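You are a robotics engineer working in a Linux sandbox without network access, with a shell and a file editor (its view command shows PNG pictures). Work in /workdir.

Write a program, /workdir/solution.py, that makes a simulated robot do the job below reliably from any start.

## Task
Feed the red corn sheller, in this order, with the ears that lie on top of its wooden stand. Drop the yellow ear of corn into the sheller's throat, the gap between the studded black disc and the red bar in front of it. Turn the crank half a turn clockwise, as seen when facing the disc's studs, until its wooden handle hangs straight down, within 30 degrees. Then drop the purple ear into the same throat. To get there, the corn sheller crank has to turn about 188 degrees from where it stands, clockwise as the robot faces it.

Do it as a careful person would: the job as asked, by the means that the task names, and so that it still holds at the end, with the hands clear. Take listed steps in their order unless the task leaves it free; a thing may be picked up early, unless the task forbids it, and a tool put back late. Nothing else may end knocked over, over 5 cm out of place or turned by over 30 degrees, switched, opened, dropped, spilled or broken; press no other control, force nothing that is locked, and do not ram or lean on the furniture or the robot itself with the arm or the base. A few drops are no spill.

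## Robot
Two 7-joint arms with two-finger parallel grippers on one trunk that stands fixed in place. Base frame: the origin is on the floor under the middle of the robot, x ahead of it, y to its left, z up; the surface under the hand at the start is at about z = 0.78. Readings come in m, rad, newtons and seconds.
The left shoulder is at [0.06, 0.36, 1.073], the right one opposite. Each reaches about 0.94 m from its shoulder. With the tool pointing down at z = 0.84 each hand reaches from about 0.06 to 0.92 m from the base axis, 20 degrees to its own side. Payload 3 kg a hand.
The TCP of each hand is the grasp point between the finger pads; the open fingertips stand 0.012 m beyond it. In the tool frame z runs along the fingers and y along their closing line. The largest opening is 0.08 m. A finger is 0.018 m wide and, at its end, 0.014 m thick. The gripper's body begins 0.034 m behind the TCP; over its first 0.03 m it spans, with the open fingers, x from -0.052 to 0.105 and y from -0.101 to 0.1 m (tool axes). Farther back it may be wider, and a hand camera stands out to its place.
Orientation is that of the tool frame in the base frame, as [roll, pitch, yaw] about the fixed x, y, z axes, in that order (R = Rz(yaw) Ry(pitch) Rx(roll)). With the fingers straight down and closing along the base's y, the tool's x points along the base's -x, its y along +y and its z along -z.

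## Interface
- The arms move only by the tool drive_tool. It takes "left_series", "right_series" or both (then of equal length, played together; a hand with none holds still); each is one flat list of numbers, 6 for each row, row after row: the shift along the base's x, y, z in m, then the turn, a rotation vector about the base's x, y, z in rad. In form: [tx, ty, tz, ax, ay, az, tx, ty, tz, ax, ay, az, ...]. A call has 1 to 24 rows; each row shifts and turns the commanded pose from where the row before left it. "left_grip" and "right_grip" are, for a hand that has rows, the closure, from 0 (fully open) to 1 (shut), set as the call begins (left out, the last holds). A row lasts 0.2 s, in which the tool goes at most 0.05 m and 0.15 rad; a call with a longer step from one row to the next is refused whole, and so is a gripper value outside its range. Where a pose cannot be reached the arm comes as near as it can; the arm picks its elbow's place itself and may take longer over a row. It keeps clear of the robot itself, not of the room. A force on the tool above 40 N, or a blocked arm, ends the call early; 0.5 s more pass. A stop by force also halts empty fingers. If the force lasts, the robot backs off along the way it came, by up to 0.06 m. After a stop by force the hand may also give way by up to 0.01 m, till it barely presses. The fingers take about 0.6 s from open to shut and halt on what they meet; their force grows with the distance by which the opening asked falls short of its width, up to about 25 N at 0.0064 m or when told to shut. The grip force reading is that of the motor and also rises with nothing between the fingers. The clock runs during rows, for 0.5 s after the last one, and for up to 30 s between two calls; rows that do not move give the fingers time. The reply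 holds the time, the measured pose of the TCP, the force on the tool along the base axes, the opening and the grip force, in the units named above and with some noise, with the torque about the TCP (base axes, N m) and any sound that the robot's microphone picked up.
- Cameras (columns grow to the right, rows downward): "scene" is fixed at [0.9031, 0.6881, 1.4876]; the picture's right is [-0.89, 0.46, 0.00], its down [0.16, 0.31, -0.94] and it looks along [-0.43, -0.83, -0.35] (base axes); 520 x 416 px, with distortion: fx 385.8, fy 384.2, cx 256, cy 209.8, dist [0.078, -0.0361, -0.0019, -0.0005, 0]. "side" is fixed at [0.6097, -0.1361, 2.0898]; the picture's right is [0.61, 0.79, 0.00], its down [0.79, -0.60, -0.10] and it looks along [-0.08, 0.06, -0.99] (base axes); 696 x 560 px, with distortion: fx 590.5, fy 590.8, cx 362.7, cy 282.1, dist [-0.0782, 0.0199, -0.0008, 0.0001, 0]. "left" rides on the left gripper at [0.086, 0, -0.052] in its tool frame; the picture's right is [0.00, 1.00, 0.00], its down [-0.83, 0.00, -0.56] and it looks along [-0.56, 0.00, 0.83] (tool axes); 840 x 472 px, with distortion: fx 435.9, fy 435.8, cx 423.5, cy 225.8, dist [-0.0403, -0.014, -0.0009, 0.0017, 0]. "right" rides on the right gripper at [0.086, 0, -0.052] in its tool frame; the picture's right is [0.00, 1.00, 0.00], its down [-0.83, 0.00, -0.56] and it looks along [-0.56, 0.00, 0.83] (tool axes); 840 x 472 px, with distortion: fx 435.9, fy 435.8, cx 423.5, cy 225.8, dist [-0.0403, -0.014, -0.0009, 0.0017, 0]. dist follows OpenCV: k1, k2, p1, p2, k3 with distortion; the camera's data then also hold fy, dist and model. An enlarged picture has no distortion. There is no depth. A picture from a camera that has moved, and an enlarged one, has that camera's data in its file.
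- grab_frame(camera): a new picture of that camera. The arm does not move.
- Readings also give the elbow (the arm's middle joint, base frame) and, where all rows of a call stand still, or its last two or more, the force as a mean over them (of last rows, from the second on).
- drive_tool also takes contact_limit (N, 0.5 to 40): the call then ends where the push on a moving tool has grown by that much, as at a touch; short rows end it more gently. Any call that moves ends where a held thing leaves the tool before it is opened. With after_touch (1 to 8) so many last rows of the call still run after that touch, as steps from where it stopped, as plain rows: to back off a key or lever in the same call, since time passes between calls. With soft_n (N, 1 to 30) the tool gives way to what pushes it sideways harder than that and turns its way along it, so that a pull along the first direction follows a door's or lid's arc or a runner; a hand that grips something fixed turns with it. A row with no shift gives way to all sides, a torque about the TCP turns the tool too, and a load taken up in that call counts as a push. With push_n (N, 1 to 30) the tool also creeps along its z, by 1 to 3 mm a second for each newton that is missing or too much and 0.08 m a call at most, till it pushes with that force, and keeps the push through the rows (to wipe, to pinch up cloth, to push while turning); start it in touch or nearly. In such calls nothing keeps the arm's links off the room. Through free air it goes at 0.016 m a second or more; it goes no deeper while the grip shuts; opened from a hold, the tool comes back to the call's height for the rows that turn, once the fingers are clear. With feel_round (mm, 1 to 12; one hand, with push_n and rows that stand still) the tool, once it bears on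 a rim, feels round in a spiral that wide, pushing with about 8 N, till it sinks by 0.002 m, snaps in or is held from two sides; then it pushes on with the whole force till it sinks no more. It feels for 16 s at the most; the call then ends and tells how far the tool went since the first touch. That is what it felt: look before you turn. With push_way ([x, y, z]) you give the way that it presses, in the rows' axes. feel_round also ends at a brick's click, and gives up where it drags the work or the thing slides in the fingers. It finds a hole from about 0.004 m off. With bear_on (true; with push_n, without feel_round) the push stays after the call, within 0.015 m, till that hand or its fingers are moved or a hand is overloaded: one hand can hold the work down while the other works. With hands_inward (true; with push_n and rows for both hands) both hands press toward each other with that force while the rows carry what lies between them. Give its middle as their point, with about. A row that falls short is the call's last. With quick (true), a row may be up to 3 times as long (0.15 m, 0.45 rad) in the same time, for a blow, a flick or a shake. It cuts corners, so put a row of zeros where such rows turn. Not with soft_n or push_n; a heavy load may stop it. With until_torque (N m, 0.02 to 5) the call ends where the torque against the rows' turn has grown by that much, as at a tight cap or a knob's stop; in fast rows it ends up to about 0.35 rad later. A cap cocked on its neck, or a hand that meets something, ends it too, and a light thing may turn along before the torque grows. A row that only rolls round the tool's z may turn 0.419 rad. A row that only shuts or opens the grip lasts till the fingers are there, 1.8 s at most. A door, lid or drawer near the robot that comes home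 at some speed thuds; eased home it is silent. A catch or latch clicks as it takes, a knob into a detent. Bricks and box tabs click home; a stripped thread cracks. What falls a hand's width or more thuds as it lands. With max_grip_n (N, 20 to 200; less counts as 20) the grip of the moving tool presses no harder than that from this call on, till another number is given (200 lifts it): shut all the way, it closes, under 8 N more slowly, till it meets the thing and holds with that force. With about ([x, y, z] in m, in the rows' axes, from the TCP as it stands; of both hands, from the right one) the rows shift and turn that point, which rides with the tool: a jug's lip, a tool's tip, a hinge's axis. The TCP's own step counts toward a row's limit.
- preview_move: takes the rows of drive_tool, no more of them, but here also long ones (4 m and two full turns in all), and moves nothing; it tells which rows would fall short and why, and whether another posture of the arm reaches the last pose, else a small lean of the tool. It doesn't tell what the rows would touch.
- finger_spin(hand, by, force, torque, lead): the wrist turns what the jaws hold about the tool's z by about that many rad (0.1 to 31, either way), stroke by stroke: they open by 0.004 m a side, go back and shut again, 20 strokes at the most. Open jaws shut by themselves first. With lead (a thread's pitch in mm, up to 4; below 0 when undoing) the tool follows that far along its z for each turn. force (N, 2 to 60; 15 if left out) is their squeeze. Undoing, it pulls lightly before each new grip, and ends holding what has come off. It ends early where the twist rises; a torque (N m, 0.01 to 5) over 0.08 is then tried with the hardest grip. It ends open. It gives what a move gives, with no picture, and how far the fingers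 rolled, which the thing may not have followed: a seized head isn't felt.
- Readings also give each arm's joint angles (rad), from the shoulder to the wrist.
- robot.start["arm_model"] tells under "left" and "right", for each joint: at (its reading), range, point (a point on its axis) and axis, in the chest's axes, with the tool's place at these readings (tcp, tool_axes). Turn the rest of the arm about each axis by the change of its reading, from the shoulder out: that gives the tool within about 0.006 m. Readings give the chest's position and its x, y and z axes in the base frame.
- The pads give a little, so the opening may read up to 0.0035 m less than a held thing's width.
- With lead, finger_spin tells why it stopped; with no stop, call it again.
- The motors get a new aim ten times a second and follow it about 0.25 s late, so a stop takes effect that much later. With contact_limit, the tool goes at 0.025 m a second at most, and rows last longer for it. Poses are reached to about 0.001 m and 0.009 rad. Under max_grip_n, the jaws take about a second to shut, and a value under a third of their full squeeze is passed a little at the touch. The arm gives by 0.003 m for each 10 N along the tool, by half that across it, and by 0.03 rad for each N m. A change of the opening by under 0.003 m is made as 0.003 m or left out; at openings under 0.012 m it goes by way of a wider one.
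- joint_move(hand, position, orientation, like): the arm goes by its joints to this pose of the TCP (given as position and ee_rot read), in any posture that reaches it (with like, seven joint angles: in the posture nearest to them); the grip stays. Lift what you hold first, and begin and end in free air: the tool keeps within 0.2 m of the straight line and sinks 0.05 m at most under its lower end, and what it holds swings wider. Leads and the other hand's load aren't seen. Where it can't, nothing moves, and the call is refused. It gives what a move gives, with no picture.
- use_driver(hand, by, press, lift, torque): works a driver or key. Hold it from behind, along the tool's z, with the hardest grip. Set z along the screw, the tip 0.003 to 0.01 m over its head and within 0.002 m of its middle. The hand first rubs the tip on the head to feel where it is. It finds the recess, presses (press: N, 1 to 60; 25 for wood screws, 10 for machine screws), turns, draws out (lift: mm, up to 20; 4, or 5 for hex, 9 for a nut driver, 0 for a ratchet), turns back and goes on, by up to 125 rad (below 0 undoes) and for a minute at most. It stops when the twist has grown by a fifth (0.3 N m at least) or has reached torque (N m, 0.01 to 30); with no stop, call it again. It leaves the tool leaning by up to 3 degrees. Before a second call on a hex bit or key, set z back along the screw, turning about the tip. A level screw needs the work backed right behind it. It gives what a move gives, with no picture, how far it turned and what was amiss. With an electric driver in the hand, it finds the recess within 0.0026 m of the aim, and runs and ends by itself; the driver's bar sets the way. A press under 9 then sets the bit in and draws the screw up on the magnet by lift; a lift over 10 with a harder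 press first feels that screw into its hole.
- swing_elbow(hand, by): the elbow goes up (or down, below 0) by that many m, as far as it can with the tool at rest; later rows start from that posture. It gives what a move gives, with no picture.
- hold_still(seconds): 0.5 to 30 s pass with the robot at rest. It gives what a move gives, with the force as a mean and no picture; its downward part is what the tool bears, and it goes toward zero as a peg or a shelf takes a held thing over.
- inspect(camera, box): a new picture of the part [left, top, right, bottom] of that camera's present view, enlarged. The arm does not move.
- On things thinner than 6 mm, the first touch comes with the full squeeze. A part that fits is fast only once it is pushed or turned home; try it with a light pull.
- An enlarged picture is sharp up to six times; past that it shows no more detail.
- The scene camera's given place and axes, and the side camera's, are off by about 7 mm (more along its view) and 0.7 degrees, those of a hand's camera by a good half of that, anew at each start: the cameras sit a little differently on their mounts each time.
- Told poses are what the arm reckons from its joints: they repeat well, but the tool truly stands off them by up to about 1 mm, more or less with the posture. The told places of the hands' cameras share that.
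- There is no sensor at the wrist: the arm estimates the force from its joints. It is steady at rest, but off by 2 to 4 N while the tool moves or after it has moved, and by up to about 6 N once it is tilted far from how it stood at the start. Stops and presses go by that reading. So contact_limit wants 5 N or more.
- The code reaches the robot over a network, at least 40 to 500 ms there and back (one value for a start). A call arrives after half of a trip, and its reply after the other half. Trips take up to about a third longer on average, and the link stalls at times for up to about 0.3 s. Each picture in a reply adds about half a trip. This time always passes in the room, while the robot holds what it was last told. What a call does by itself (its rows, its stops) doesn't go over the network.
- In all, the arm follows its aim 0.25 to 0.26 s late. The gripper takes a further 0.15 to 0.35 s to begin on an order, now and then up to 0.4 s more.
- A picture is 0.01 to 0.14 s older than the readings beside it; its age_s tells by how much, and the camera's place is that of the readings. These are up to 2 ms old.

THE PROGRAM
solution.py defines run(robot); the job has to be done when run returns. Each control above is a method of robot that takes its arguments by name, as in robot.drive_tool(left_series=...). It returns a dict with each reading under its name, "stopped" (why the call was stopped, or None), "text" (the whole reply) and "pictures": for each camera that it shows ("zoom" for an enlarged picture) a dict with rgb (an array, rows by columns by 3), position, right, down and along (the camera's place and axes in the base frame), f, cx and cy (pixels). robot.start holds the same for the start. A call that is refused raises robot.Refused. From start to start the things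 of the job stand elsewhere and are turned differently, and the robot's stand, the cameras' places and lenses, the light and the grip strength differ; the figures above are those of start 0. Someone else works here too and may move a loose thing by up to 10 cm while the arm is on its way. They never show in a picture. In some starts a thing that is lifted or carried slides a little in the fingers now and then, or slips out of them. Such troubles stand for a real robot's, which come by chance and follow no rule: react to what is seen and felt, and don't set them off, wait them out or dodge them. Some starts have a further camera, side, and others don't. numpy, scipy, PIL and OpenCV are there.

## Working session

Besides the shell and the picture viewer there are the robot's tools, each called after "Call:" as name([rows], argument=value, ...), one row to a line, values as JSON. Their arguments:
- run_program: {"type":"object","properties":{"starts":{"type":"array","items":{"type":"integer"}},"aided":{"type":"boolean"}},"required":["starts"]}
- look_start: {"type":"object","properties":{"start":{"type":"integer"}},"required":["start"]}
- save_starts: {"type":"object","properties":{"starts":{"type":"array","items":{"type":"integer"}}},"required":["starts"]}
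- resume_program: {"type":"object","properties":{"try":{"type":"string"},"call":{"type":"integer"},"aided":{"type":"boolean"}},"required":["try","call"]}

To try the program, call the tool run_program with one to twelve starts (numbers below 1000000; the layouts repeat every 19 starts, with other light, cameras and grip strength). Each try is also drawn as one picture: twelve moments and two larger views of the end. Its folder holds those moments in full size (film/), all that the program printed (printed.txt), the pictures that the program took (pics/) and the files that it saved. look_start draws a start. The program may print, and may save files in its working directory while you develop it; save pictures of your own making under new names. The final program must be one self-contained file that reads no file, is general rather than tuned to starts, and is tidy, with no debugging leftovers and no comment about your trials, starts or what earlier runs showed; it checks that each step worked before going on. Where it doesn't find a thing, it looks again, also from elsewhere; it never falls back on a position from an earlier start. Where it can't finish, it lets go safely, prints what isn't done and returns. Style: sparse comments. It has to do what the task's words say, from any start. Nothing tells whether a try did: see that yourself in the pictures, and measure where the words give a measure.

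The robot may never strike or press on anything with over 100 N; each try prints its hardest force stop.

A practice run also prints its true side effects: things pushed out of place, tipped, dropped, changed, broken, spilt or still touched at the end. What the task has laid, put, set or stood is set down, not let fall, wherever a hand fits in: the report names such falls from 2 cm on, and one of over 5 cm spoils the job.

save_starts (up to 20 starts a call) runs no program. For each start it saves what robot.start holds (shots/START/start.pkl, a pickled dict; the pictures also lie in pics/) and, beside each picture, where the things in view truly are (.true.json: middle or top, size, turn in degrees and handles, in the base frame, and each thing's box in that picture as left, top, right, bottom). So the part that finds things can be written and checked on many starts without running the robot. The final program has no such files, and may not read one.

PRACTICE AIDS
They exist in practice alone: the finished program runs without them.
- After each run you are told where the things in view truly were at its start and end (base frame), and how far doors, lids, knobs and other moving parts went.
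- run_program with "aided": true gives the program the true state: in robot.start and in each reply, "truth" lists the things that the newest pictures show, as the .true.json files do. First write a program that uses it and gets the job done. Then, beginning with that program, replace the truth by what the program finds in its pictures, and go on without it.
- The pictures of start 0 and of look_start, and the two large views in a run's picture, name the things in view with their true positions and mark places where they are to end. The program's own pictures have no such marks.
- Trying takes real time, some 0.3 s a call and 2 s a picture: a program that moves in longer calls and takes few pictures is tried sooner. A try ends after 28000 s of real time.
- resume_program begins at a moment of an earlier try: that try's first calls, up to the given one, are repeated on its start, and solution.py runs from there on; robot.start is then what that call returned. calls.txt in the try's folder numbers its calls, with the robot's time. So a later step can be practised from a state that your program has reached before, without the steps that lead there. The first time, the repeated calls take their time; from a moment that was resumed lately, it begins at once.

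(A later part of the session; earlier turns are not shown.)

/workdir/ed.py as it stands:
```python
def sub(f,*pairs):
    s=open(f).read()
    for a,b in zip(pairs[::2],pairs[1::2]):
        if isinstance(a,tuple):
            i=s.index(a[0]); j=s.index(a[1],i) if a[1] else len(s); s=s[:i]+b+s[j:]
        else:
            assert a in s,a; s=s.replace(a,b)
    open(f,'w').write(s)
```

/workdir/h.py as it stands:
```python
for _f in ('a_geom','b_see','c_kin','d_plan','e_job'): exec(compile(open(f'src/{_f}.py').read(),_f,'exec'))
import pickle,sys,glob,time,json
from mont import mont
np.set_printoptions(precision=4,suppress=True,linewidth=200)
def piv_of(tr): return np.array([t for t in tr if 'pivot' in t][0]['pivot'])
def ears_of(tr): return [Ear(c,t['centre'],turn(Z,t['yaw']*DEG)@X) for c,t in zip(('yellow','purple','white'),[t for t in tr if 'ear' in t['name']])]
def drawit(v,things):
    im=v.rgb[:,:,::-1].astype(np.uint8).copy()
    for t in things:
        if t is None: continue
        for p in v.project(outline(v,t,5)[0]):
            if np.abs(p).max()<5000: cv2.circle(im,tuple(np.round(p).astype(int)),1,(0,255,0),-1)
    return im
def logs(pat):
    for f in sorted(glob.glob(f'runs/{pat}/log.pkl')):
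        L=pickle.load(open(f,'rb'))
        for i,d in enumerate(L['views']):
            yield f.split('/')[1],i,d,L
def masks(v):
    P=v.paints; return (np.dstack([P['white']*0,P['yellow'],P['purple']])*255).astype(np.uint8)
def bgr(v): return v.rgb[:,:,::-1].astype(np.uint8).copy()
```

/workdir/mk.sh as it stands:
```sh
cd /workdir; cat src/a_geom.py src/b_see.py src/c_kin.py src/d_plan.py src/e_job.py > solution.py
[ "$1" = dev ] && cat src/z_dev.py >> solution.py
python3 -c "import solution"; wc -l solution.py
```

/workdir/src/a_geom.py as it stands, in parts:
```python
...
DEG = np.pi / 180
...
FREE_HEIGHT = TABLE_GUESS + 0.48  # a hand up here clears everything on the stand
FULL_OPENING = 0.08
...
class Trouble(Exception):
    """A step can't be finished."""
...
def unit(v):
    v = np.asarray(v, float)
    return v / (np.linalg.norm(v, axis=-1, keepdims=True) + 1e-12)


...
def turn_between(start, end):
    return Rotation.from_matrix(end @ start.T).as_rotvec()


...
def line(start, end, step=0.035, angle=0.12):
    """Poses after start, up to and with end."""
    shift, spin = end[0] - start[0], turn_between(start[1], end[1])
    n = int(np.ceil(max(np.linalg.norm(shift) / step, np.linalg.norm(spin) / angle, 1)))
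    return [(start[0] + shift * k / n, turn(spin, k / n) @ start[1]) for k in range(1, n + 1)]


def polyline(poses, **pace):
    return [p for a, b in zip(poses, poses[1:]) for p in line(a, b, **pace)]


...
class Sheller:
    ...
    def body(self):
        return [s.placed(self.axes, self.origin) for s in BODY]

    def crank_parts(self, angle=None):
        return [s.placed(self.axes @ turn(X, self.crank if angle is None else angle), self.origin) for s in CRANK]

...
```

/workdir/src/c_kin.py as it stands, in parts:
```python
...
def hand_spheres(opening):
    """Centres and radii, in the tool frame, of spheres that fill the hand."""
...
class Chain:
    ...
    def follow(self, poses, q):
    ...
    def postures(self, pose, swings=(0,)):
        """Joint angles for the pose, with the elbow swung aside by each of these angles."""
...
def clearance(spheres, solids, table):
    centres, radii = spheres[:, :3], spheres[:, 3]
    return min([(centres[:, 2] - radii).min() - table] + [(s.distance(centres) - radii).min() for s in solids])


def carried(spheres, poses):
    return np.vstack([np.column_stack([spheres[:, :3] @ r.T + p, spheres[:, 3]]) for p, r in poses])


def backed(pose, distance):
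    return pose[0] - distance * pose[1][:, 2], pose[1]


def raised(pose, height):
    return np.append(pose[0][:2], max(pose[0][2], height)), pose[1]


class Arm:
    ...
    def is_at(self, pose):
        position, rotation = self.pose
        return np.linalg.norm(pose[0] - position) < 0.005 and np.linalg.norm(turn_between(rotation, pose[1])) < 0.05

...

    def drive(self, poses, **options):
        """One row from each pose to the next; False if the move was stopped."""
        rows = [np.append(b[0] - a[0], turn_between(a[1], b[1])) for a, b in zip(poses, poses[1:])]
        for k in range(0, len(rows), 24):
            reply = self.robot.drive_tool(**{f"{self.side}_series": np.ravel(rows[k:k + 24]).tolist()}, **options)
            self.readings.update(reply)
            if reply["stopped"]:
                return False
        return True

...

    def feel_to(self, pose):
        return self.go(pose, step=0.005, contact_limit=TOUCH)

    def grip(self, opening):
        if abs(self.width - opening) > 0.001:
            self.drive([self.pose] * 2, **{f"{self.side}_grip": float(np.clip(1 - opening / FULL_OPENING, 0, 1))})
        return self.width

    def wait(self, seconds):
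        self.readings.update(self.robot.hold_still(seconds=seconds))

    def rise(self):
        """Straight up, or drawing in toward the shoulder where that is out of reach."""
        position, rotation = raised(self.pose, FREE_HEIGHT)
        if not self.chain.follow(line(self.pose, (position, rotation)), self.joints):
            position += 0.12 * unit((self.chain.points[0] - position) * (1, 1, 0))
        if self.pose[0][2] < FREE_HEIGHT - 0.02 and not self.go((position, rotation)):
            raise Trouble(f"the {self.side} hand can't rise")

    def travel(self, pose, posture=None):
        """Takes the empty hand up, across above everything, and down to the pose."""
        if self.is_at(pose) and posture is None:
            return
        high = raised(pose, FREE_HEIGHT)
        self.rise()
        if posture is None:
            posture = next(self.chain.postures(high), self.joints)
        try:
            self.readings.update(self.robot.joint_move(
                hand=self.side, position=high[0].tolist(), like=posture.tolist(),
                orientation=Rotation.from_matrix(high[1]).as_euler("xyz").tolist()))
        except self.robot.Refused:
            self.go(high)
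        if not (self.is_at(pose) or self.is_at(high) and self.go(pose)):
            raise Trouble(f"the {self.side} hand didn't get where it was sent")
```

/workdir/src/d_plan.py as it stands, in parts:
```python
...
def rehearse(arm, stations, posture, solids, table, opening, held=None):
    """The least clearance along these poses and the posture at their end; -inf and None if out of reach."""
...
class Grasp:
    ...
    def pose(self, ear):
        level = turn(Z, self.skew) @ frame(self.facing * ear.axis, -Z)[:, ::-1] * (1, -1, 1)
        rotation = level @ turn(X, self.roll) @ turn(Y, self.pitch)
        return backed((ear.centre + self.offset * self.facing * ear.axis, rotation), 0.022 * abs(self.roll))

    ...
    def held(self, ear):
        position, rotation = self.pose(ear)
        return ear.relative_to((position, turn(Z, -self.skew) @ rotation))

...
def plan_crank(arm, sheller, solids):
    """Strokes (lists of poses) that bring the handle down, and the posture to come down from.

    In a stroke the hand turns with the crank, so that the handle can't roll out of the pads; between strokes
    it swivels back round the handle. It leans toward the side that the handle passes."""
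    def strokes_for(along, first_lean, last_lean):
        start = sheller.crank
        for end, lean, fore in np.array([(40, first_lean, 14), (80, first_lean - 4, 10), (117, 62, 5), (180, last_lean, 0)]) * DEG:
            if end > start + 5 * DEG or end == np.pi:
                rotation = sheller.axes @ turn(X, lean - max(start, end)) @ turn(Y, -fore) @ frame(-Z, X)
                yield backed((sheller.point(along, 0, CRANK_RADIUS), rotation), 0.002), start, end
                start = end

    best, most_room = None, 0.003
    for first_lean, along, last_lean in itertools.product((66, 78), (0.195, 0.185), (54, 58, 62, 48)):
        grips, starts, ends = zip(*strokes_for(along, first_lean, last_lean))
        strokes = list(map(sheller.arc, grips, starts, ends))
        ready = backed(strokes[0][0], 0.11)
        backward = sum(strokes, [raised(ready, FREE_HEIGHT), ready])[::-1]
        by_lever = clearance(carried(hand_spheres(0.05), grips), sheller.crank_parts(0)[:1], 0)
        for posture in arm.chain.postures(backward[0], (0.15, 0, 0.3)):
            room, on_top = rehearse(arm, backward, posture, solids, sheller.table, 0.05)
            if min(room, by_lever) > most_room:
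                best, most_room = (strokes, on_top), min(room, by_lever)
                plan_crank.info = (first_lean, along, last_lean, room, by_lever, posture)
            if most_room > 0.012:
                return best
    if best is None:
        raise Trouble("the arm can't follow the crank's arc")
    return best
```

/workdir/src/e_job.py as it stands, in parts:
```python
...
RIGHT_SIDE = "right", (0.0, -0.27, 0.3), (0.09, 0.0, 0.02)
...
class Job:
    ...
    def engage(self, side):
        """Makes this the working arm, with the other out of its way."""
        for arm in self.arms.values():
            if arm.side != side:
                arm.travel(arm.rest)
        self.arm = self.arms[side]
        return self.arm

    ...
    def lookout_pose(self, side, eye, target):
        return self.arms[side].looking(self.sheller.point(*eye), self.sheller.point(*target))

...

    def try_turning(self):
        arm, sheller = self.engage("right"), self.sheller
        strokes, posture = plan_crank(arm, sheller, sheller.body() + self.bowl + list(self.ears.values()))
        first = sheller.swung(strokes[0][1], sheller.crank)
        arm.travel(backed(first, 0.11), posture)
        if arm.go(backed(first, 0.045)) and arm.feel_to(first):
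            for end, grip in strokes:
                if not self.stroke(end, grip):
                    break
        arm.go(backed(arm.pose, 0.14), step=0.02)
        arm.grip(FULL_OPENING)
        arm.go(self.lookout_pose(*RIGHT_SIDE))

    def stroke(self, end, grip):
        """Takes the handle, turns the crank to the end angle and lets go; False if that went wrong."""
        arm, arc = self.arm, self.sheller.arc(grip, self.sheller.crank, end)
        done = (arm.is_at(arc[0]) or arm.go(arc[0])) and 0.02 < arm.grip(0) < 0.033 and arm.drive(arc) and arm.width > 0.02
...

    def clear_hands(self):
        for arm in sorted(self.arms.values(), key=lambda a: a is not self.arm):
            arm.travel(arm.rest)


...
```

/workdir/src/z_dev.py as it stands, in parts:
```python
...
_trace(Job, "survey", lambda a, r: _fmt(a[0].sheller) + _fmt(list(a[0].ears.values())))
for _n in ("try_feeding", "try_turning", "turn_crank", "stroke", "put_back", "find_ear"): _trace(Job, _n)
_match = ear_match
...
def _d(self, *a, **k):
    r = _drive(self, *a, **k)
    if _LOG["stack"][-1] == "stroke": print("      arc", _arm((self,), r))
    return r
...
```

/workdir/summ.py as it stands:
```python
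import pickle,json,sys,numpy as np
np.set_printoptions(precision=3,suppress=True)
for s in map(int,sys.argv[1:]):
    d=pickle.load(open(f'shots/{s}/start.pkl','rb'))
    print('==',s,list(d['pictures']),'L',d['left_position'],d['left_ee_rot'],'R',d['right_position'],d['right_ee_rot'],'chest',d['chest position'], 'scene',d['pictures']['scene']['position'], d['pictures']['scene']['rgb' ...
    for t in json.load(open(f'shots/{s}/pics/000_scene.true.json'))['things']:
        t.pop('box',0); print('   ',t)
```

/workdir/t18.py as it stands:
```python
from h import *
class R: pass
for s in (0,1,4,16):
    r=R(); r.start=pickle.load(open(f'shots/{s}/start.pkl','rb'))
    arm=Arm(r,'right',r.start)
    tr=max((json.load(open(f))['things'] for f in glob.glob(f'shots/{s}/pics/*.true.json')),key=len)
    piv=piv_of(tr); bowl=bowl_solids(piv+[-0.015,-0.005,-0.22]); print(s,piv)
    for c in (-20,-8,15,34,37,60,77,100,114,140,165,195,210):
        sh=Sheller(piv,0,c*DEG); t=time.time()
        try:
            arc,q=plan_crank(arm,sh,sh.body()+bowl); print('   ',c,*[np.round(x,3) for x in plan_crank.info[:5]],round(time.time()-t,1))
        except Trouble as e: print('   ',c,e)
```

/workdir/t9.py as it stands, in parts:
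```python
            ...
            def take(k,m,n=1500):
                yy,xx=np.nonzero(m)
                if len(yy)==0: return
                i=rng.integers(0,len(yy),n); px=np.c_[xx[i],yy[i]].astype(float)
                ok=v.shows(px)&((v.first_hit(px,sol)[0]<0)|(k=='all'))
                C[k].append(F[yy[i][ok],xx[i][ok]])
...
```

```bash
cd /workdir && cat > e.py <<'E'
from ed import sub
sub('src/d_plan.py',
'"""Strokes (lists of poses) that bring the handle down, and the posture to come down from.','"""Strokes (lists of poses) that bring the handle down, and the pose and posture to come down from.',
('        backward = sum(strokes','    if best is None'),
'''        backward = sum(strokes, [ready])[::-1]
        by_lever = clearance(carried(hand_spheres(0.05), grips), sheller.crank_parts(0)[:1], 0)
        for posture in arm.chain.postures(backward[0], (0.15, 0, 0.3)):
            low, at_ready = rehearse(arm, backward, posture, solids, sheller.table, 0.05)
            if min(low, by_lever) <= most_room:
                continue
            top = arm.way_up(ready, at_ready)
            high, on_top = rehearse(arm, [ready, top], at_ready, solids + sheller.crank_parts(), sheller.table, FULL_OPENING)
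            if high > most_room:
                best, most_room = (strokes, top, on_top), min(low, high, by_lever)
                plan_crank.info = (first_lean, along, last_lean, low, by_lever, high, top[0] - ready[0])
            if most_room > 0.012:
                return best
''')
sub('src/c_kin.py',
('    def rise(self):','    def travel('),
'''    def way_up(self, pose, posture):
        """The pose at the free height: straight up, or drawn in toward the shoulder as far as the reach needs."""
        position, rotation = raised(pose, FREE_HEIGHT)
        inward = unit((self.chain.points[0] - position) * (1, 1, 0))
        tops = [(position + distance * inward, rotation) for distance in (0, 0.06, 0.12, 0.18)]
        return next((top for top in tops if self.chain.follow(line(pose, top), posture)), tops[2])

    def rise(self):
        if self.pose[0][2] < FREE_HEIGHT - 0.02 and not self.go(self.way_up(self.pose, self.joints)):
            raise Trouble(f"the {self.side} hand can't rise")

''',
'''        position, rotation = self.pose
        self.camera_place''','''        position, rotation = self.aim = self.pose
        self.camera_place''',
('    def drive(self','    def feel_to'),
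'''    def take(self, reply, aim=None):
        """Notes a call's readings, and the commanded pose that the next rows start from."""
        self.readings.update(reply)
        kept = aim and not reply["stopped"] and np.linalg.norm(aim[0] - self.pose[0]) < 0.02
        self.aim = aim if kept else self.pose

    def drive(self, poses, **options):
        """One row to each pose; False if the move was stopped."""
        for k in range(0, len(poses), 24):
            path = [self.aim] + poses[k:k + 24]
            rows = [np.append(b[0] - a[0], turn_between(a[1], b[1])) for a, b in zip(path, path[1:])]
            self.take(self.robot.drive_tool(**{f"{self.side}_series": np.ravel(rows).tolist()}, **options), path[-1])
            if self.readings["stopped"]:
                return False
        return True

    def go(self, *poses, step=0.035, **options):
        return self.drive(polyline([self.aim, *poses], step=step), **options) and self.is_at(poses[-1])

''',
'self.drive([self.pose] * 2,','self.drive([self.aim],',
'self.readings.update(self.robot.hold_still(seconds=seconds))','self.take(self.robot.hold_still(seconds=seconds), self.aim)',
'self.readings.update(self.robot.joint_move(','self.take(self.robot.joint_move(')
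sub('src/e_job.py',
('    def try_turning','    def clear_hands'),
'''    def try_turning(self):
        arm, sheller = self.engage("right"), self.sheller
        strokes, top, posture = plan_crank(arm, sheller, sheller.body() + self.bowl + list(self.ears.values()))
        first = strokes[0][0]
        arm.travel(top, posture)
        if arm.go(backed(first, 0.11), backed(first, 0.045)) and arm.feel_to(first):
            arm.grip(0)
            for stroke in strokes:
                if not (arm.go(stroke[0]) and 0.02 < arm.width < 0.033 and arm.drive(stroke[1:])):
                    break
            arm.grip(0.05)
        arm.go(backed(arm.pose, 0.14), step=0.02)
        arm.grip(FULL_OPENING)
        arm.go(self.lookout_pose(*RIGHT_SIDE))

''')
sub('src/z_dev.py','"stroke", "put_back"','"put_back"','== "stroke"','== "try_turning"')
sub('t18.py','arc,q=','arc,top,q=','[:5]','')
E
python3 e.py; python3 t18.py
```

```text
0 [ 0.6  -0.18  1.  ]
    -20 66 0.195 54 0.018 0.016 0.1 [0.    0.    0.011] 0.1
    -8 66 0.195 54 0.018 0.016 0.097 [0.    0.    0.008] 0.1
    15 66 0.195 54 0.018 0.016 0.096 [0.    0.    0.033] 0.1
    34 66 0.195 54 0.018 0.016 0.093 [0.    0.    0.081] 0.1
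    37 66 0.195 54 0.018 0.019 0.101 [0.    0.    0.036] 0.0
    60 66 0.195 54 0.018 0.019 0.099 [0.    0.    0.103] 0.0
    77 66 0.195 54 0.018 0.019 0.103 [-0.06   0.001  0.123] 0.0
    100 66 0.195 54 0.018 0.019 0.099 [-0.06   0.004  0.207] 0.0
    114 66 0.195 54 0.018 0.019 0.072 [-0.06  -0.005  0.211] 0.0
    140 66 0.195 54 0.018 0.019 0.069 [-0.06  -0.005  0.266] 0.0
    165 66 0.195 54 0.018 0.019 0.066 [-0.06  -0.006  0.318] 0.0
    195 66 0.195 58 0.01 0.011 0.045 [0.    0.    0.346] 0.5
    210 66 0.195 62 0.011 0.003 0.038 [0.    0.    0.337] 0.6
1 [ 0.6  -0.08  1.  ]
    -20 78 0.195 54 0.018 0.016 0.097 [0.    0.    0.016] 0.9
    -8 66 0.195 54 0.018 0.016 0.097 [0.    0.    0.008] 0.1
    15 66 0.195 54 0.018 0.016 0.096 [0.    0.    0.033] 0.1
    34 66 0.195 54 0.018 0.016 0.093 [0.    0.    0.081] 0.0
    37 66 0.195 54 0.018 0.019 0.101 [0.    0.    0.036] 0.0
    60 66 0.195 54 0.018 0.019 0.099 [0.    0.    0.103] 0.0
    77 66 0.195 54 0.018 0.019 0.103 [-0.06  -0.008  0.123] 0.0
    100 66 0.195 54 0.018 0.019 0.1 [0.    0.    0.207] 0.0
    114 66 0.195 54 0.018 0.019 0.07 [-0.117 -0.026  0.211] 0.0
    140 66 0.195 54 0.018 0.019 0.07 [-0.059 -0.012  0.266] 0.0
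    165 66 0.195 54 0.018 0.019 0.066 [-0.058 -0.014  0.318] 0.0
    195 66 0.195 58 0.01 0.011 0.045 [0.    0.    0.346] 0.5
    210 66 0.195 62 0.009 0.003 0.038 [0.    0.    0.337] 0.6
4 [ 0.65 -0.08  1.  ]
    -20 the arm can't follow the crank's arc
    -8 78 0.185 54 0.014 0.016 0.096 [0.    0.    0.017] 1.2
    15 66 0.185 54 0.014 0.016 0.096 [0.    0.    0.033] 0.5
    34 66 0.185 54 0.014 0.016 0.093 [0.    0.    0.081] 0.4
    37 66 0.185 54 0.014 0.016 0.099 [-0.059 -0.012  0.036] 0.3
    60 66 0.185 54 0.014 0.016 0.099 [0.    0.    0.103] 0.4
    77 66 0.185 54 0.014 0.016 0.103 [-0.06  -0.007  0.123] 0.3
    100 66 0.185 54 0.014 0.016 0.1 [-0.06  -0.004  0.207] 0.3
    114 the arm can't follow the crank's arc
    140 66 0.185 54 0.014 0.016 0.063 [-0.118 -0.024  0.266] 0.3
    165 66 0.195 54 0.016 0.019 0.065 [-0.117 -0.025  0.318] 0.0
    195 66 0.185 62 0.004 0.011 0.032 [-0.058 -0.016  0.352] 0.4
    210 the arm can't follow the crank's arc
16 [ 0.65 -0.18  1.  ]
    -20 78 0.185 54 0.012 0.016 0.094 [-0.058 -0.015  0.016] 1.5
    -8 66 0.185 54 0.012 0.016 0.097 [0.    0.    0.008] 0.5
    15 66 0.195 54 0.016 0.016 0.096 [0.    0.    0.033] 0.1
    34 66 0.195 54 0.016 0.016 0.093 [0.    0.    0.081] 0.1
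    37 66 0.185 54 0.012 0.016 0.098 [-0.06  -0.004  0.036] 0.4
    60 66 0.195 54 0.016 0.019 0.098 [-0.06   0.002  0.103] 0.1
    77 66 0.185 54 0.012 0.016 0.103 [-0.06   0.001  0.123] 0.3
    100 66 0.195 54 0.016 0.019 0.099 [-0.06   0.004  0.207] 0.1
    114 66 0.185 54 0.012 0.016 0.064 [-0.12  -0.01   0.211] 0.2
    140 66 0.195 54 0.016 0.019 0.068 [-0.12  -0.009  0.266] 0.1
    165 66 0.195 54 0.016 0.019 0.063 [-0.12  -0.011  0.318] 0.1
    195 66 0.185 58 0.005 0.008 0.028 [-0.059 -0.009  0.346] 0.5
    210 the arm can't follow the crank's arc
```

```bash
cd /workdir && cat > e.py <<'E'
from ed import sub
sub('src/d_plan.py','if end > start + 5 * DEG or end == np.pi:','if end > start or end == np.pi:',
'itertools.product((66, 78), (0.195, 0.185), (54, 58, 62, 48))','itertools.product((54, 60, 48), (0.195, 0.185, 0.178), (66, 78, 88))',
'for first_lean, along, last_lean in','for last_lean, along, first_lean in')
sub('t18.py','for s in (0,1,4,16)','for s in (4,16)','for c in (-20,-8,15,34,37,60,77,100,114,140,165,195,210):','for c,dx in itertools.product((-20,-9,114,118,200),(0,0.008,0.016)):','Sheller(piv,','Sheller(piv+[dx,0,0],',"'   ',c,","'   ',c,dx,")
E
python3 e.py; python3 t18.py; sh mk.sh dev
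```

```text
4 [ 0.65 -0.08  1.  ]
    -20 0 88 0.185 54 0.014 0.016 0.096 [-0.056 -0.021  0.023] 0.5
    -20 0.008 88 0.178 54 0.011 0.012 0.096 [-0.056 -0.021  0.023] 2.1
    -20 0.016 the arm can't follow the crank's arc
    -9 0 78 0.185 54 0.014 0.016 0.096 [0.    0.    0.017] 0.3
    -9 0.008 78 0.178 54 0.011 0.012 0.096 [0.    0.    0.017] 2.4
    -9 0.016 78 0.178 60 0.009 0.014 0.095 [-0.057 -0.019  0.017] 1.4
    114 0 66 0.185 54 0.014 0.016 0.097 [-0.06  -0.004  0.264] 0.2
    114 0.008 66 0.178 54 0.011 0.012 0.097 [-0.06  -0.004  0.264] 1.5
    114 0.016 66 0.178 60 0.009 0.014 0.097 [-0.06  -0.004  0.264] 1.2
    118 0 the arm can't follow the crank's arc
    118 0.008 the arm can't follow the crank's arc
    118 0.016 the arm can't follow the crank's arc
    200 0 the arm can't follow the crank's arc
    200 0.008 the arm can't follow the crank's arc
    200 0.016 the arm can't follow the crank's arc
16 [ 0.65 -0.18  1.  ]
    -20 0 88 0.195 54 0.016 0.016 0.098 [0.    0.    0.023] 0.3
    -20 0.008 78 0.185 54 0.013 0.016 0.094 [-0.058 -0.015  0.016] 0.6
    -20 0.016 88 0.185 60 0.009 0.016 0.096 [-0.058 -0.014  0.023] 2.8
    -9 0 78 0.195 54 0.016 0.016 0.096 [0.    0.    0.017] 0.2
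    -9 0.008 78 0.185 54 0.013 0.016 0.096 [0.    0.    0.017] 0.7
    -9 0.016 78 0.185 60 0.009 0.016 0.096 [0.    0.    0.017] 3.0
    114 0 66 0.195 54 0.016 0.019 0.096 [-0.06   0.004  0.264] 0.1
    114 0.008 66 0.185 54 0.013 0.016 0.096 [-0.06   0.004  0.264] 0.3
    114 0.016 66 0.185 60 0.009 0.02 0.096 [-0.06   0.004  0.264] 1.8
    118 0 66 0.185 54 0.012 0.016 0.064 [-0.12 -0.01  0.22] 0.2
    118 0.008 66 0.178 54 0.013 0.012 0.061 [-0.12 -0.01  0.22] 1.3
    118 0.016 the arm can't follow the crank's arc
    200 0 66 0.178 60 0.006 0.005 0.017 [-0.059 -0.01   0.345] 0.9
    200 0.008 the arm can't follow the crank's arc
    200 0.016 the arm can't follow the crank's arc
1251 solution.py
```

Call:
run_program(starts=[0,2,4,6,10,15,16,17], aided=true)

```text
start 0: the program ran to its end; ended at 143 s after 79 calls; force stops 0; side effects: none; picture: runs/010_start0/film.png
truly, at the start (base frame, m): dried corn ear middle [0.331, -0.137, 0.799], turned 54.0 degrees; corn sheller's throat top [0.575, -0.18, 0.985], turned 0.0 degrees; corn sheller crank middle [0.641, -0.177, 1.022], turned to 172.0 degrees (shut 0.0, open 360.0); dried corn ear middle [0.468, 0.068, 0.799], turned -54.0 degrees
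truly, at the end (base frame, m): dried corn ear middle [0.581, -0.183, 1.008], turned 89.0 degrees; corn sheller's throat top [0.575, -0.18, 0.985], turned 0.0 degrees; corn sheller crank middle [0.641, -0.181, 0.978], turned to 357.7 degrees (shut 0.0, open 360.0); dried corn ear middle [0.555, -0.178, 1.036], turned -93.0 degrees
truly, parts that move: corn sheller crank turns from 0 (shut) to 360 (open) degrees: 172 at the start, 171.6 to 357.7 on the way, 357.7 at the end
Both ears are in the throat and the crank's handle hangs down.
Both ears are in the throat and the crank's handle hangs down.
cpu 11 feeds 2 turns 1 stops 0

start 2: the program ran to its end; ended at 150 s after 79 calls; force stops 0; side effects: none; picture: runs/010_start2/film.png
truly, at the start (base frame, m): dried corn ear middle [0.333, -0.041, 0.799], turned -90.0 degrees; corn sheller's throat top [0.575, -0.13, 0.985], turned 0.0 degrees; corn sheller crank middle [0.641, -0.127, 1.022], turned to 172.0 degrees (shut 0.0, open 360.0); dried corn ear middle [0.436, 0.253, 0.799], turned 145.0 degrees
truly, at the end (base frame, m): dried corn ear middle [0.581, -0.126, 1.008], turned -89.0 degrees; corn sheller's throat top [0.575, -0.13, 0.985], turned 0.0 degrees; corn sheller crank middle [0.641, -0.131, 0.978], turned to 357.1 degrees (shut 0.0, open 360.0); dried corn ear middle [0.555, -0.141, 1.036], turned 93.0 degrees
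truly, parts that move: corn sheller crank turns from 0 (shut) to 360 (open) degrees: 172 at the start, 172 to 357.1 on the way, 357.1 at the end
Both ears are in the throat and the crank's handle hangs down.
Both ears are in the throat and the crank's handle hangs down.
cpu 11 feeds 2 turns 1 stops 0

start 4: the program ran to its end; ended at 163 s after 79 calls; force stops 0; side effects: none; picture: runs/010_start4/film.png
truly, at the start (base frame, m): dried corn ear middle [0.462, -0.057, 0.799], turned -74.0 degrees; corn sheller's throat top [0.625, -0.08, 0.985], turned 0.0 degrees; corn sheller crank middle [0.691, -0.077, 1.022], turned to 172.0 degrees (shut 0.0, open 360.0); dried corn ear middle [0.534, 0.271, 0.799], turned -176.0 degrees
truly, at the end (base frame, m): dried corn ear middle [0.631, -0.073, 1.008], turned -89.0 degrees; corn sheller's throat top [0.625, -0.08, 0.985], turned 0.0 degrees; corn sheller crank middle [0.691, -0.08, 0.978], turned to 360.5 degrees (shut 0.0, open 360.0); dried corn ear middle [0.605, -0.082, 1.036], turned -87.0 degrees
truly, parts that move: corn sheller crank turns from 0 (shut) to 360 (open) degrees: 172 at the start, 172 to 361 on the way, 360.5 at the end
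Both ears are in the throat and the crank's handle hangs down.
Both ears are in the throat and the crank's handle hangs down.
cpu 12 feeds 2 turns 1 stops 0

start 6: the program ran to its end; ended at 148 s after 79 calls; force stops 0; side effects: none; picture: runs/010_start6/film.png
truly, at the start (base frame, m): dried corn ear middle [0.406, -0.079, 0.799], turned -65.0 degrees; corn sheller's throat top [0.625, -0.13, 0.985], turned 0.0 degrees; corn sheller crank middle [0.691, -0.127, 1.022], turned to 172.0 degrees (shut 0.0, open 360.0); dried corn ear middle [0.454, 0.184, 0.799], turned -143.0 degrees
truly, at the end (base frame, m): dried corn ear middle [0.631, -0.126, 1.008], turned -89.0 degrees; corn sheller's throat top [0.625, -0.13, 0.985], turned 0.0 degrees; corn sheller crank middle [0.691, -0.131, 0.978], turned to 358.5 degrees (shut 0.0, open 360.0); dried corn ear middle [0.605, -0.131, 1.036], turned -87.0 degrees
truly, parts that move: corn sheller crank turns from 0 (shut) to 360 (open) degrees: 172 at the start, 171.6 to 358.5 on the way, 358.5 at the end
Both ears are in the throat and the crank's handle hangs down.
Both ears are in the throat and the crank's handle hangs down.
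cpu 11 feeds 2 turns 1 stops 0

start 10: the program ran to its end; ended at 190 s after 80 calls; force stops 0; side effects: none; picture: runs/010_start10/film.png
truly, at the start (base frame, m): dried corn ear middle [0.332, -0.036, 0.799], turned -7.0 degrees; corn sheller's throat top [0.575, -0.13, 0.985], turned 0.0 degrees; corn sheller crank middle [0.641, -0.127, 1.022], turned to 172.0 degrees (shut 0.0, open 360.0); dried corn ear middle [0.4, 0.139, 0.799], turned -131.0 degrees
truly, at the end (base frame, m): dried corn ear middle [0.581, -0.132, 1.008], turned -89.0 degrees; corn sheller's throat top [0.575, -0.13, 0.985], turned 0.0 degrees; corn sheller crank middle [0.641, -0.131, 0.978], turned to 357.2 degrees (shut 0.0, open 360.0); dried corn ear middle [0.554, -0.134, 1.04], turned 96.0 degrees
truly, parts that move: corn sheller crank turns from 0 (shut) to 360 (open) degrees: 172 at the start, 171.8 to 357.2 on the way, 357.2 at the end
Both ears are in the throat and the crank's handle hangs down.
Both ears are in the throat and the crank's handle hangs down.
cpu 11 feeds 2 turns 1 stops 0

start 15: the program ran to its end; ended at 162 s after 79 calls; force stops 0; side effects: none; picture: runs/010_start15/film.png
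truly, at the start (base frame, m): dried corn ear middle [0.451, -0.029, 0.799], turned -83.0 degrees; corn sheller's throat top [0.625, -0.08, 0.985], turned 0.0 degrees; corn sheller crank middle [0.691, -0.077, 1.022], turned to 172.0 degrees (shut 0.0, open 360.0); dried corn ear middle [0.523, 0.224, 0.799], turned -176.0 degrees
truly, at the end (base frame, m): dried corn ear middle [0.631, -0.078, 1.008], turned -89.0 degrees; corn sheller's throat top [0.625, -0.08, 0.985], turned 0.0 degrees; corn sheller crank middle [0.691, -0.081, 0.978], turned to 357.9 degrees (shut 0.0, open 360.0); dried corn ear middle [0.605, -0.077, 1.037], turned -87.0 degrees
truly, parts that move: corn sheller crank turns from 0 (shut) to 360 (open) degrees: 172 at the start, 171.4 to 357.9 on the way, 357.9 at the end
Both ears are in the throat and the crank's handle hangs down.
Both ears are in the throat and the crank's handle hangs down.
cpu 14 feeds 2 turns 1 stops 0

start 16: the program ran to its end; ended at 209 s after 103 calls; force stops 0; side effects: none; picture: runs/010_start16/film.png
truly, at the start (base frame, m): dried corn ear middle [0.434, -0.124, 0.799], turned -127.0 degrees; corn sheller's throat top [0.625, -0.18, 0.985], turned 0.0 degrees; corn sheller crank middle [0.691, -0.177, 1.022], turned to 172.0 degrees (shut 0.0, open 360.0); dried corn ear middle [0.553, 0.171, 0.799], turned -157.0 degrees
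truly, at the end (base frame, m): dried corn ear middle [0.631, -0.174, 1.008], turned -89.0 degrees; corn sheller's throat top [0.625, -0.18, 0.985], turned 0.0 degrees; corn sheller crank middle [0.691, -0.181, 0.978], turned to 357.4 degrees (shut 0.0, open 360.0); dried corn ear middle [0.604, -0.184, 1.039], turned 96.0 degrees
truly, parts that move: corn sheller crank turns from 0 (shut) to 360 (open) degrees: 172 at the start, 170.7 to 357.4 on the way, 357.4 at the end
Both ears are in the throat and the crank's handle hangs down.
Both ears are in the throat and the crank's handle hangs down.
cpu 13 feeds 2 turns 3 stops 3

start 17: the program ran to its end; ended at 152 s after 79 calls; force stops 0; side effects: none; picture: runs/010_start17/film.png
truly, at the start (base frame, m): dried corn ear middle [0.429, -0.031, 0.799], turned -94.0 degrees; corn sheller's throat top [0.575, -0.08, 0.985], turned 0.0 degrees; corn sheller crank middle [0.641, -0.077, 1.022], turned to 172.0 degrees (shut 0.0, open 360.0); dried corn ear middle [0.534, 0.15, 0.799], turned 28.0 degrees
truly, at the end (base frame, m): dried corn ear middle [0.581, -0.074, 1.008], turned -89.0 degrees; corn sheller's throat top [0.575, -0.08, 0.985], turned 0.0 degrees; corn sheller crank middle [0.641, -0.081, 0.978], turned to 358.2 degrees (shut 0.0, open 360.0); dried corn ear middle [0.555, -0.084, 1.036], turned 93.0 degrees
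truly, parts that move: corn sheller crank turns from 0 (shut) to 360 (open) degrees: 172 at the start, 171.5 to 358.2 on the way, 358.2 at the end
Both ears are in the throat and the crank's handle hangs down.
Both ears are in the throat and the crank's handle hangs down.
cpu 11 feeds 2 turns 1 stops 0
```

```bash
cd /workdir && for s in 16 4 10; do echo == $s; sed -n '/^try_feeding/,$p' runs/010_start$s/trace.txt | sed '/^turn_crank/q' | sed -n '/read_crank/,$p' | sed 's/,x\[[^]]*\]//; s/right //' | grep -v 'view\|travel'| cut -c1-250; done; grep -h spot_ear runs/010_*/trace.txt | grep -v 'Ear(yellow' | cut -c1-220
```

```text
== 16
  read_crank -> None -8.8  TRUE [-0.021  0.006  0.007]y-89.0t93 crank-8.0 [-0.098  0.35  -0.202]y-157.0t1
    go -> True t=74.5 P([0.184 0.    0.188],z[ 0.244  0.472 -0.847]) w=0.08 F=[-0.8 -1.2 -0.2]  
    go -> True t=77.1 P([0.195 0.022 0.15 ],z[ 0.244  0.472 -0.847]) w=0.08 F=[-1.  -1.4  0.5]  
    grip -> 0.027 t=78.8 P([0.195 0.022 0.15 ],z[ 0.243  0.472 -0.847]) w=0.0269 F=[-0.7 -0.6  0.8]  
    go -> True t=79.8 P([0.195 0.022 0.15 ],z[ 0.243  0.473 -0.847]) w=0.0269 F=[-0.6 -0.7  1.8]  
      arc t=83.1 P([ 0.195 -0.094  0.12 ],z[ 0.237  0.953 -0.189]) w=0.0265 F=[2.8 2.8 7.6]  
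    go -> False t=85.3 P([ 0.195 -0.095  0.122],z[ 0.177  0.56  -0.809]) w=0.0269 F=[1.4 1.9 5.6]  
    grip -> 0.050 t=87.0 P([ 0.195 -0.095  0.122],z[ 0.177  0.56  -0.809]) w=0.0499 F=[ 0.3 -1.2 -1. ]  
    go -> True t=89.5 P([ 0.17  -0.173  0.236],z[ 0.175  0.557 -0.812]) w=0.0499 F=[-1.  -1.6 -0.1]  
    grip -> 0.080 t=91.0 P([ 0.17  -0.174  0.236],z[ 0.173  0.558 -0.812]) w=0.08 F=[-0.8 -1.3 -0.3]  
    go -> True t=95.1 P([ 0.03  -0.178  0.268],z[ 0.066  0.188 -0.98 ]) w=0.08 F=[-0.6 -0.3  0.1]  
  try_turning -> None 
  read_crank -> None 37.8  TRUE [-0.02   0.005  0.007]y-89.0t91 crank38.0 [-0.098  0.35  -0.202]y-157.0t1
    go -> True t=101.8 P([ 0.183 -0.133  0.139],z[ 0.235  0.871 -0.431]) w=0.08 F=[-0.7 -0.7 -0.1]  
    go -> True t=104.3 P([ 0.194 -0.093  0.12 ],z[ 0.235  0.87  -0.433]) w=0.08 F=[-1.4 -1.2 -1.3]  
    grip -> 0.026 t=106.8 P([ 0.194 -0.093  0.119],z[ 0.237  0.871 -0.431]) w=0.0265 F=[-2.4 -1.2 -1.5]  
    go -> True t=107.8 P([ 0.194 -0.093  0.119],z[ 0.237  0.871 -0.431]) w=0.0265 F=[-3.  -1.5 -3.1]  
      arc t=108.7 P([ 0.194 -0.093  0.119],z[ 0.235  0.882 -0.408]) w=0.0265 F=[ 0.   5.2 -1.4]  
    go -> False t=111.0 P([ 0.194 -0.096  0.122],z[ 0.176  0.375 -0.91 ]) w=0.0269 F=[0.9 2.7 5.3]  
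    grip -> 0.050 t=114.0 P([ 0.194 -0.096  0.121],z[ 0.168  0.371 -0.913]) w=0.0499 F=[-0.8 -1.1  0.1]  
    go -> False t=116.1 P([ 0.174 -0.135  0.217],z[ 0.165  0.368 -0.915]) w=0.0499 F=[-1.3 -0.6 -0.7]  
    grip -> 0.080 t=117.5 P([ 0.174 -0.135  0.216],z[ 0.163  0.368 -0.915]) w=0.08 F=[-1.  -0.6 -0.8]  
    go -> True t=121.4 P([ 0.03  -0.179  0.266],z[ 0.066  0.183 -0.981]) w=0.08 F=[ 0.3 -0.3  0.5]  
  try_turning -> None 
  read_crank -> None 38.2  TRUE [-0.02   0.005  0.007]y-89.0t91 crank38.4 [-0.098  0.35  -0.202]y-157.0t1
    go -> True t=128.0 P([ 0.184 -0.135  0.137],z[ 0.244  0.874 -0.42 ]) w=0.08 F=[-1.8 -1.1 -1.5]  
    go -> True t=130.5 P([ 0.195 -0.094  0.118],z[ 0.245  0.874 -0.42 ]) w=0.08 F=[-1.1 -0.8 -0.1]  
    grip -> 0.026 t=132.3 P([ 0.195 -0.094  0.118],z[ 0.244  0.874 -0.42 ]) w=0.0265 F=[-1.2 -1.   0. ]  
    go -> True t=133.2 P([ 0.195 -0.094  0.118],z[ 0.244  0.874 -0.42 ]) w=0.0265 F=[-1.3 -0.7 -0.1]  
      arc t=134.2 P([ 0.195 -0.095  0.117],z[ 0.242  0.885 -0.398]) w=0.0265 F=[-2.7  2.5  2.9]  
    go -> True t=136.3 P([ 0.195 -0.097  0.118],z[ 0.18   0.379 -0.908]) w=0.0269 F=[0.4 1.1 4.4]  
      arc t=139.2 P([ 0.195 -0.151  0.029],z[ 0.179  0.873 -0.454]) w=0.0269 F=[ 2.5 -0.8  5.9]  
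    go -> True t=141.2 P([ 0.195 -0.149  0.028],z[ 0.087  0.431 -0.898]) w=0.0269 F=[0.4 2.3 3.7]  
      arc t=143.9 P([ 0.195 -0.137 -0.066],z[ 0.088  0.883 -0.462]) w=0.0269 F=[ 0.5 -2.1  7.1]  
    go -> True t=146.8 P([ 0.195 -0.134 -0.068],z[ 0.    -0.141 -0.99 ]) w=0.0269 F=[-1.3 -0.5  0.7]  
      arc t=150.8 P([ 0.195 -0.008 -0.15 ],z[ 0.004  0.809 -0.588]) w=0.0269 F=[-2.4 -9.1  0.3]  
    grip -> 0.050 t=152.5 P([ 0.195 -0.008 -0.15 ],z[ 0.004  0.809 -0.588]) w=0.0499 F=[-0.5 -1.   0.1]  
    go -> True t=154.9 P([ 0.194 -0.121 -0.068],z[ 0.004  0.809 -0.588]) w=0.0499 F=[-0.6  0.8 -1.2]  
    grip -> 0.080 t=156.2 P([ 0.193 -0.121 -0.069],z[ 0.002  0.812 -0.584]) w=0.08 F=[-0.7  0.4 -1.7]  
    go -> True t=160.4 P([ 0.031 -0.18   0.266],z[ 0.069  0.184 -0.98 ]) w=0.08 F=[ 0.7 -1.4 -1.4]  
  try_turning -> None 
  read_crank -> None 177.7  TRUE [-0.02   0.005  0.007]y-89.0t90 crank177.4 [-0.098  0.35  -0.202]y-157.0t1
turn_crank -> None 
== 4
  read_crank -> None -8.4  TRUE [-0.02   0.008  0.01 ]y-89.0t4 crank-8.0 [-0.116  0.351 -0.199]y-176.0t1
    go -> True t=72.9 P([ 0.173 -0.001  0.189],z[ 0.243  0.479 -0.844]) w=0.0801 F=[1.1 0.1 1.6]  
    go -> True t=75.5 P([0.185 0.02  0.15 ],z[ 0.243  0.479 -0.844]) w=0.0801 F=[ 0.1 -2.7  2.7]  
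    grip -> 0.027 t=77.1 P([0.185 0.02  0.15 ],z[ 0.243  0.478 -0.844]) w=0.0268 F=[ 1.7 -2.3  3.9]  
    go -> True t=78.1 P([0.185 0.02  0.15 ],z[ 0.243  0.478 -0.844]) w=0.0268 F=[ 1.9 -2.4  4.2]  
      arc t=81.4 P([ 0.184 -0.095  0.118],z[ 0.24   0.952 -0.192]) w=0.0268 F=[2.9 2.6 8.7]  
    go -> True t=83.6 P([ 0.184 -0.097  0.118],z[ 0.179  0.554 -0.813]) w=0.0268 F=[1.4 1.6 4.6]  
      arc t=86.8 P([ 0.184 -0.148  0.029],z[ 0.173  0.948 -0.268]) w=0.0266 F=[1.3 0.6 3.6]  
    go -> True t=89.1 P([ 0.185 -0.15   0.029],z[ 0.091  0.43  -0.898]) w=0.0268 F=[0.8 0.1 2.6]  
      arc t=92.0 P([ 0.184 -0.135 -0.068],z[ 0.082  0.882 -0.464]) w=0.0266 F=[5.3 2.5 1.8]  
    go -> True t=95.1 P([ 0.185 -0.131 -0.062],z[ 0.005 -0.144 -0.99 ]) w=0.0268 F=[0.6 4.7 7.9]  
      arc t=99.1 P([ 0.185 -0.003 -0.144],z[-0.     0.808 -0.589]) w=0.0268 F=[-2.2 -3.  10.1]  
    grip -> 0.050 t=101.3 P([ 0.185 -0.004 -0.143],z[-0.     0.804 -0.595]) w=0.0497 F=[ 1.  -1.7  1.2]  
    go -> True t=103.7 P([ 0.184 -0.117 -0.06 ],z[ 0.002  0.804 -0.595]) w=0.0497 F=[ 0.7 -0.8 -0.9]  
    grip -> 0.080 t=105.0 P([ 0.184 -0.117 -0.06 ],z[ 0.001  0.804 -0.595]) w=0.0799 F=[ 0.8 -0.8 -1. ]  
    go -> True t=109.2 P([ 0.031 -0.179  0.269],z[ 0.066  0.184 -0.981]) w=0.0799 F=[ 1.7 -0.7  2.7]  
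  try_turning -> None 
  read_crank -> None 180.7  TRUE [-0.019  0.007  0.01 ]y-89.0t3 crank180.5 [-0.116  0.351 -0.199]y-176.0t1
turn_crank -> None 
== 10
  read_crank -> None -8.3  TRUE [-0.02  -0.     0.008]y-89.0t93 crank-8.1 [-0.2    0.269 -0.201]y-131.0t1
    go -> True t=89.7 P([0.183 0.007 0.192],z[ 0.244  0.292 -0.925]) w=0.0796 F=[-0.2  0.3 -0.2]  
    go -> True t=92.5 P([0.194 0.021 0.15 ],z[ 0.243  0.292 -0.925]) w=0.0796 F=[1.  1.4 0.2]  
    grip -> 0.026 t=94.4 P([0.194 0.021 0.151],z[ 0.242  0.292 -0.925]) w=0.0264 F=[1.6 0.8 0.4]  
    go -> True t=95.6 P([0.194 0.021 0.151],z[ 0.242  0.292 -0.925]) w=0.0268 F=[1.6 1.  0.4]  
      arc t=99.2 P([ 0.194 -0.095  0.119],z[ 0.244  0.888 -0.39 ]) w=0.0268 F=[-0.5  7.2  8.7]  
    go -> True t=101.7 P([ 0.194 -0.096  0.119],z[ 0.179  0.375 -0.91 ]) w=0.0268 F=[-0.4  2.6  3.9]  
      arc t=104.9 P([ 0.194 -0.15   0.029],z[ 0.18   0.874 -0.451]) w=0.0268 F=[0.5 5.1 8.5]  
    go -> True t=107.2 P([ 0.194 -0.149  0.028],z[ 0.096  0.426 -0.899]) w=0.0268 F=[0.  3.1 4.1]  
      arc t=110.3 P([ 0.194 -0.137 -0.064],z[ 0.094  0.882 -0.462]) w=0.0268 F=[-1.8  3.  12.9]  
    go -> True t=113.7 P([ 0.194 -0.134 -0.066],z[ 0.    -0.15  -0.989]) w=0.0268 F=[0.5 2.7 1.1]  
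      arc t=118.0 P([ 0.194 -0.009 -0.149],z[ 0.005  0.807 -0.59 ]) w=0.0268 F=[-6.4 -5.4  7.1]  
    grip -> 0.050 t=120.5 P([ 0.194 -0.008 -0.149],z[ 0.004  0.807 -0.59 ]) w=0.0496 F=[-0.7  2.2  3.1]  
    go -> True t=123.2 P([ 0.192 -0.121 -0.067],z[ 0.005  0.808 -0.589]) w=0.0496 F=[0.8 4.  3.7]  
    grip -> 0.080 t=124.8 P([ 0.192 -0.121 -0.066],z[ 0.005  0.808 -0.589]) w=0.0796 F=[0.6 4.  3.7]  
    go -> True t=129.2 P([ 0.029 -0.18   0.267],z[ 0.068  0.178 -0.982]) w=0.0796 F=[-1.5  2.4 -0.5]  
  try_turning -> None 
  read_crank -> None 177.0  TRUE [-0.019 -0.002  0.008]y-89.0t90 crank177.2 [-0.2    0.269 -0.201]y-131.0t1
turn_crank -> None 
  spot_ear -> Ear(purple,[-0.039 -0.006  0.017],[-0.058 -0.998 -0.031]) match [0.897,1.000]  TRUE [-0.019 -0.004  0.009]y89.0t90 crank177.7 [-0.045  0.001  0.037]y-93.0t2
  spot_ear -> Ear(purple,[-0.047 -0.011  0.045],[-0.176  0.913  0.367]) match [0.919,1.000]  TRUE [-0.019 -0.002  0.008]y-89.0t90 crank177.2 [-0.046 -0.004  0.04 ]y96.0t18
  spot_ear -> Ear(purple,[-0.041 -0.005  0.021],[ 0.077 -0.986 -0.149]) match [0.854,1.000]  TRUE [-0.022  0.002  0.01 ]y-89.0t45 crank177.9 [-0.048  0.003  0.039]y-87.0t5
  spot_ear -> Ear(purple,[-0.043 -0.008  0.031],[-0.135  0.987  0.092]) match [0.884,1.000]  TRUE [-0.02   0.005  0.007]y-89.0t90 crank177.4 [-0.047 -0.005  0.038]y96.0t30
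  spot_ear -> Ear(purple,[-0.043 -0.018  0.035],[-0.162  0.91   0.382]) match [0.907,1.000]  TRUE [-0.019  0.005  0.011]y-89.0t3 crank178.2 [-0.045 -0.005  0.039]y93.0t2
  spot_ear -> Ear(purple,[-0.043 -0.026  0.033],[-0.169 -0.582  0.796]) match [0.832,1.000]  TRUE [-0.02   0.005  0.009]y-89.0t45 crank177.1 [-0.046 -0.01   0.037]y93.0t3
  spot_ear -> Ear(purple,[-0.043 -0.008  0.031],[ 0.077 -0.983 -0.165]) match [0.887,1.000]  TRUE [-0.019  0.007  0.01 ]y-89.0t3 crank180.5 [-0.045 -0.002  0.038]y-87.0t5
  spot_ear -> Ear(purple,[-0.042 -0.008  0.027],[ 0.07  -0.981 -0.179]) match [0.887,1.000]  TRUE [-0.02   0.003  0.008]y-89.0t46 crank178.5 [-0.046 -0.002  0.036]y-87.0t46
```

```bash
cd /workdir && python3 summ.py 0
```

```text
== 0 ['scene', 'right', 'left', 'side'] L [0.4063, 0.0588, 1.3773] [3.141, 0.0, 3.142] R [0.3968, -0.2791, 1.4158] [-3.142, 0.0, 3.142] chest [0.0, 0.0001, 1.0729] scene [0.903 0.688 1.488] (416, 520, 3) (472, 840, 3)
    {'name': 'dried corn ear', 'centre': [0.331, -0.137, 0.799], 'size': [0.15, 0.041, 0.041], 'yaw': 54.0, 'tilt': 1, 'foot_top_z': [0.777, 0.821]}
    {'name': "corn sheller's throat", 'top': [0.575, -0.18, 0.985], 'size': [0.07, 0.176], 'yaw': 0.0}
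    {'name': 'corn sheller crank', 'centre': [0.641, -0.177, 1.022], 'handles': [[0.785, -0.159, 1.149]], 'moves': 'turns', 'axis': [1.0, 0.0, 0.0], 'pivot': [0.6, -0.18, 1.0], 'now': 172.0, 'shut_open': [0.0, 360.0]}
    {'name': 'dried corn ear', 'centre': [0.468, 0.068, 0.799], 'size': [0.15, 0.041, 0.041], 'yaw': -54.0, 'tilt': 1, 'foot_top_z': [0.777, 0.821]}
```

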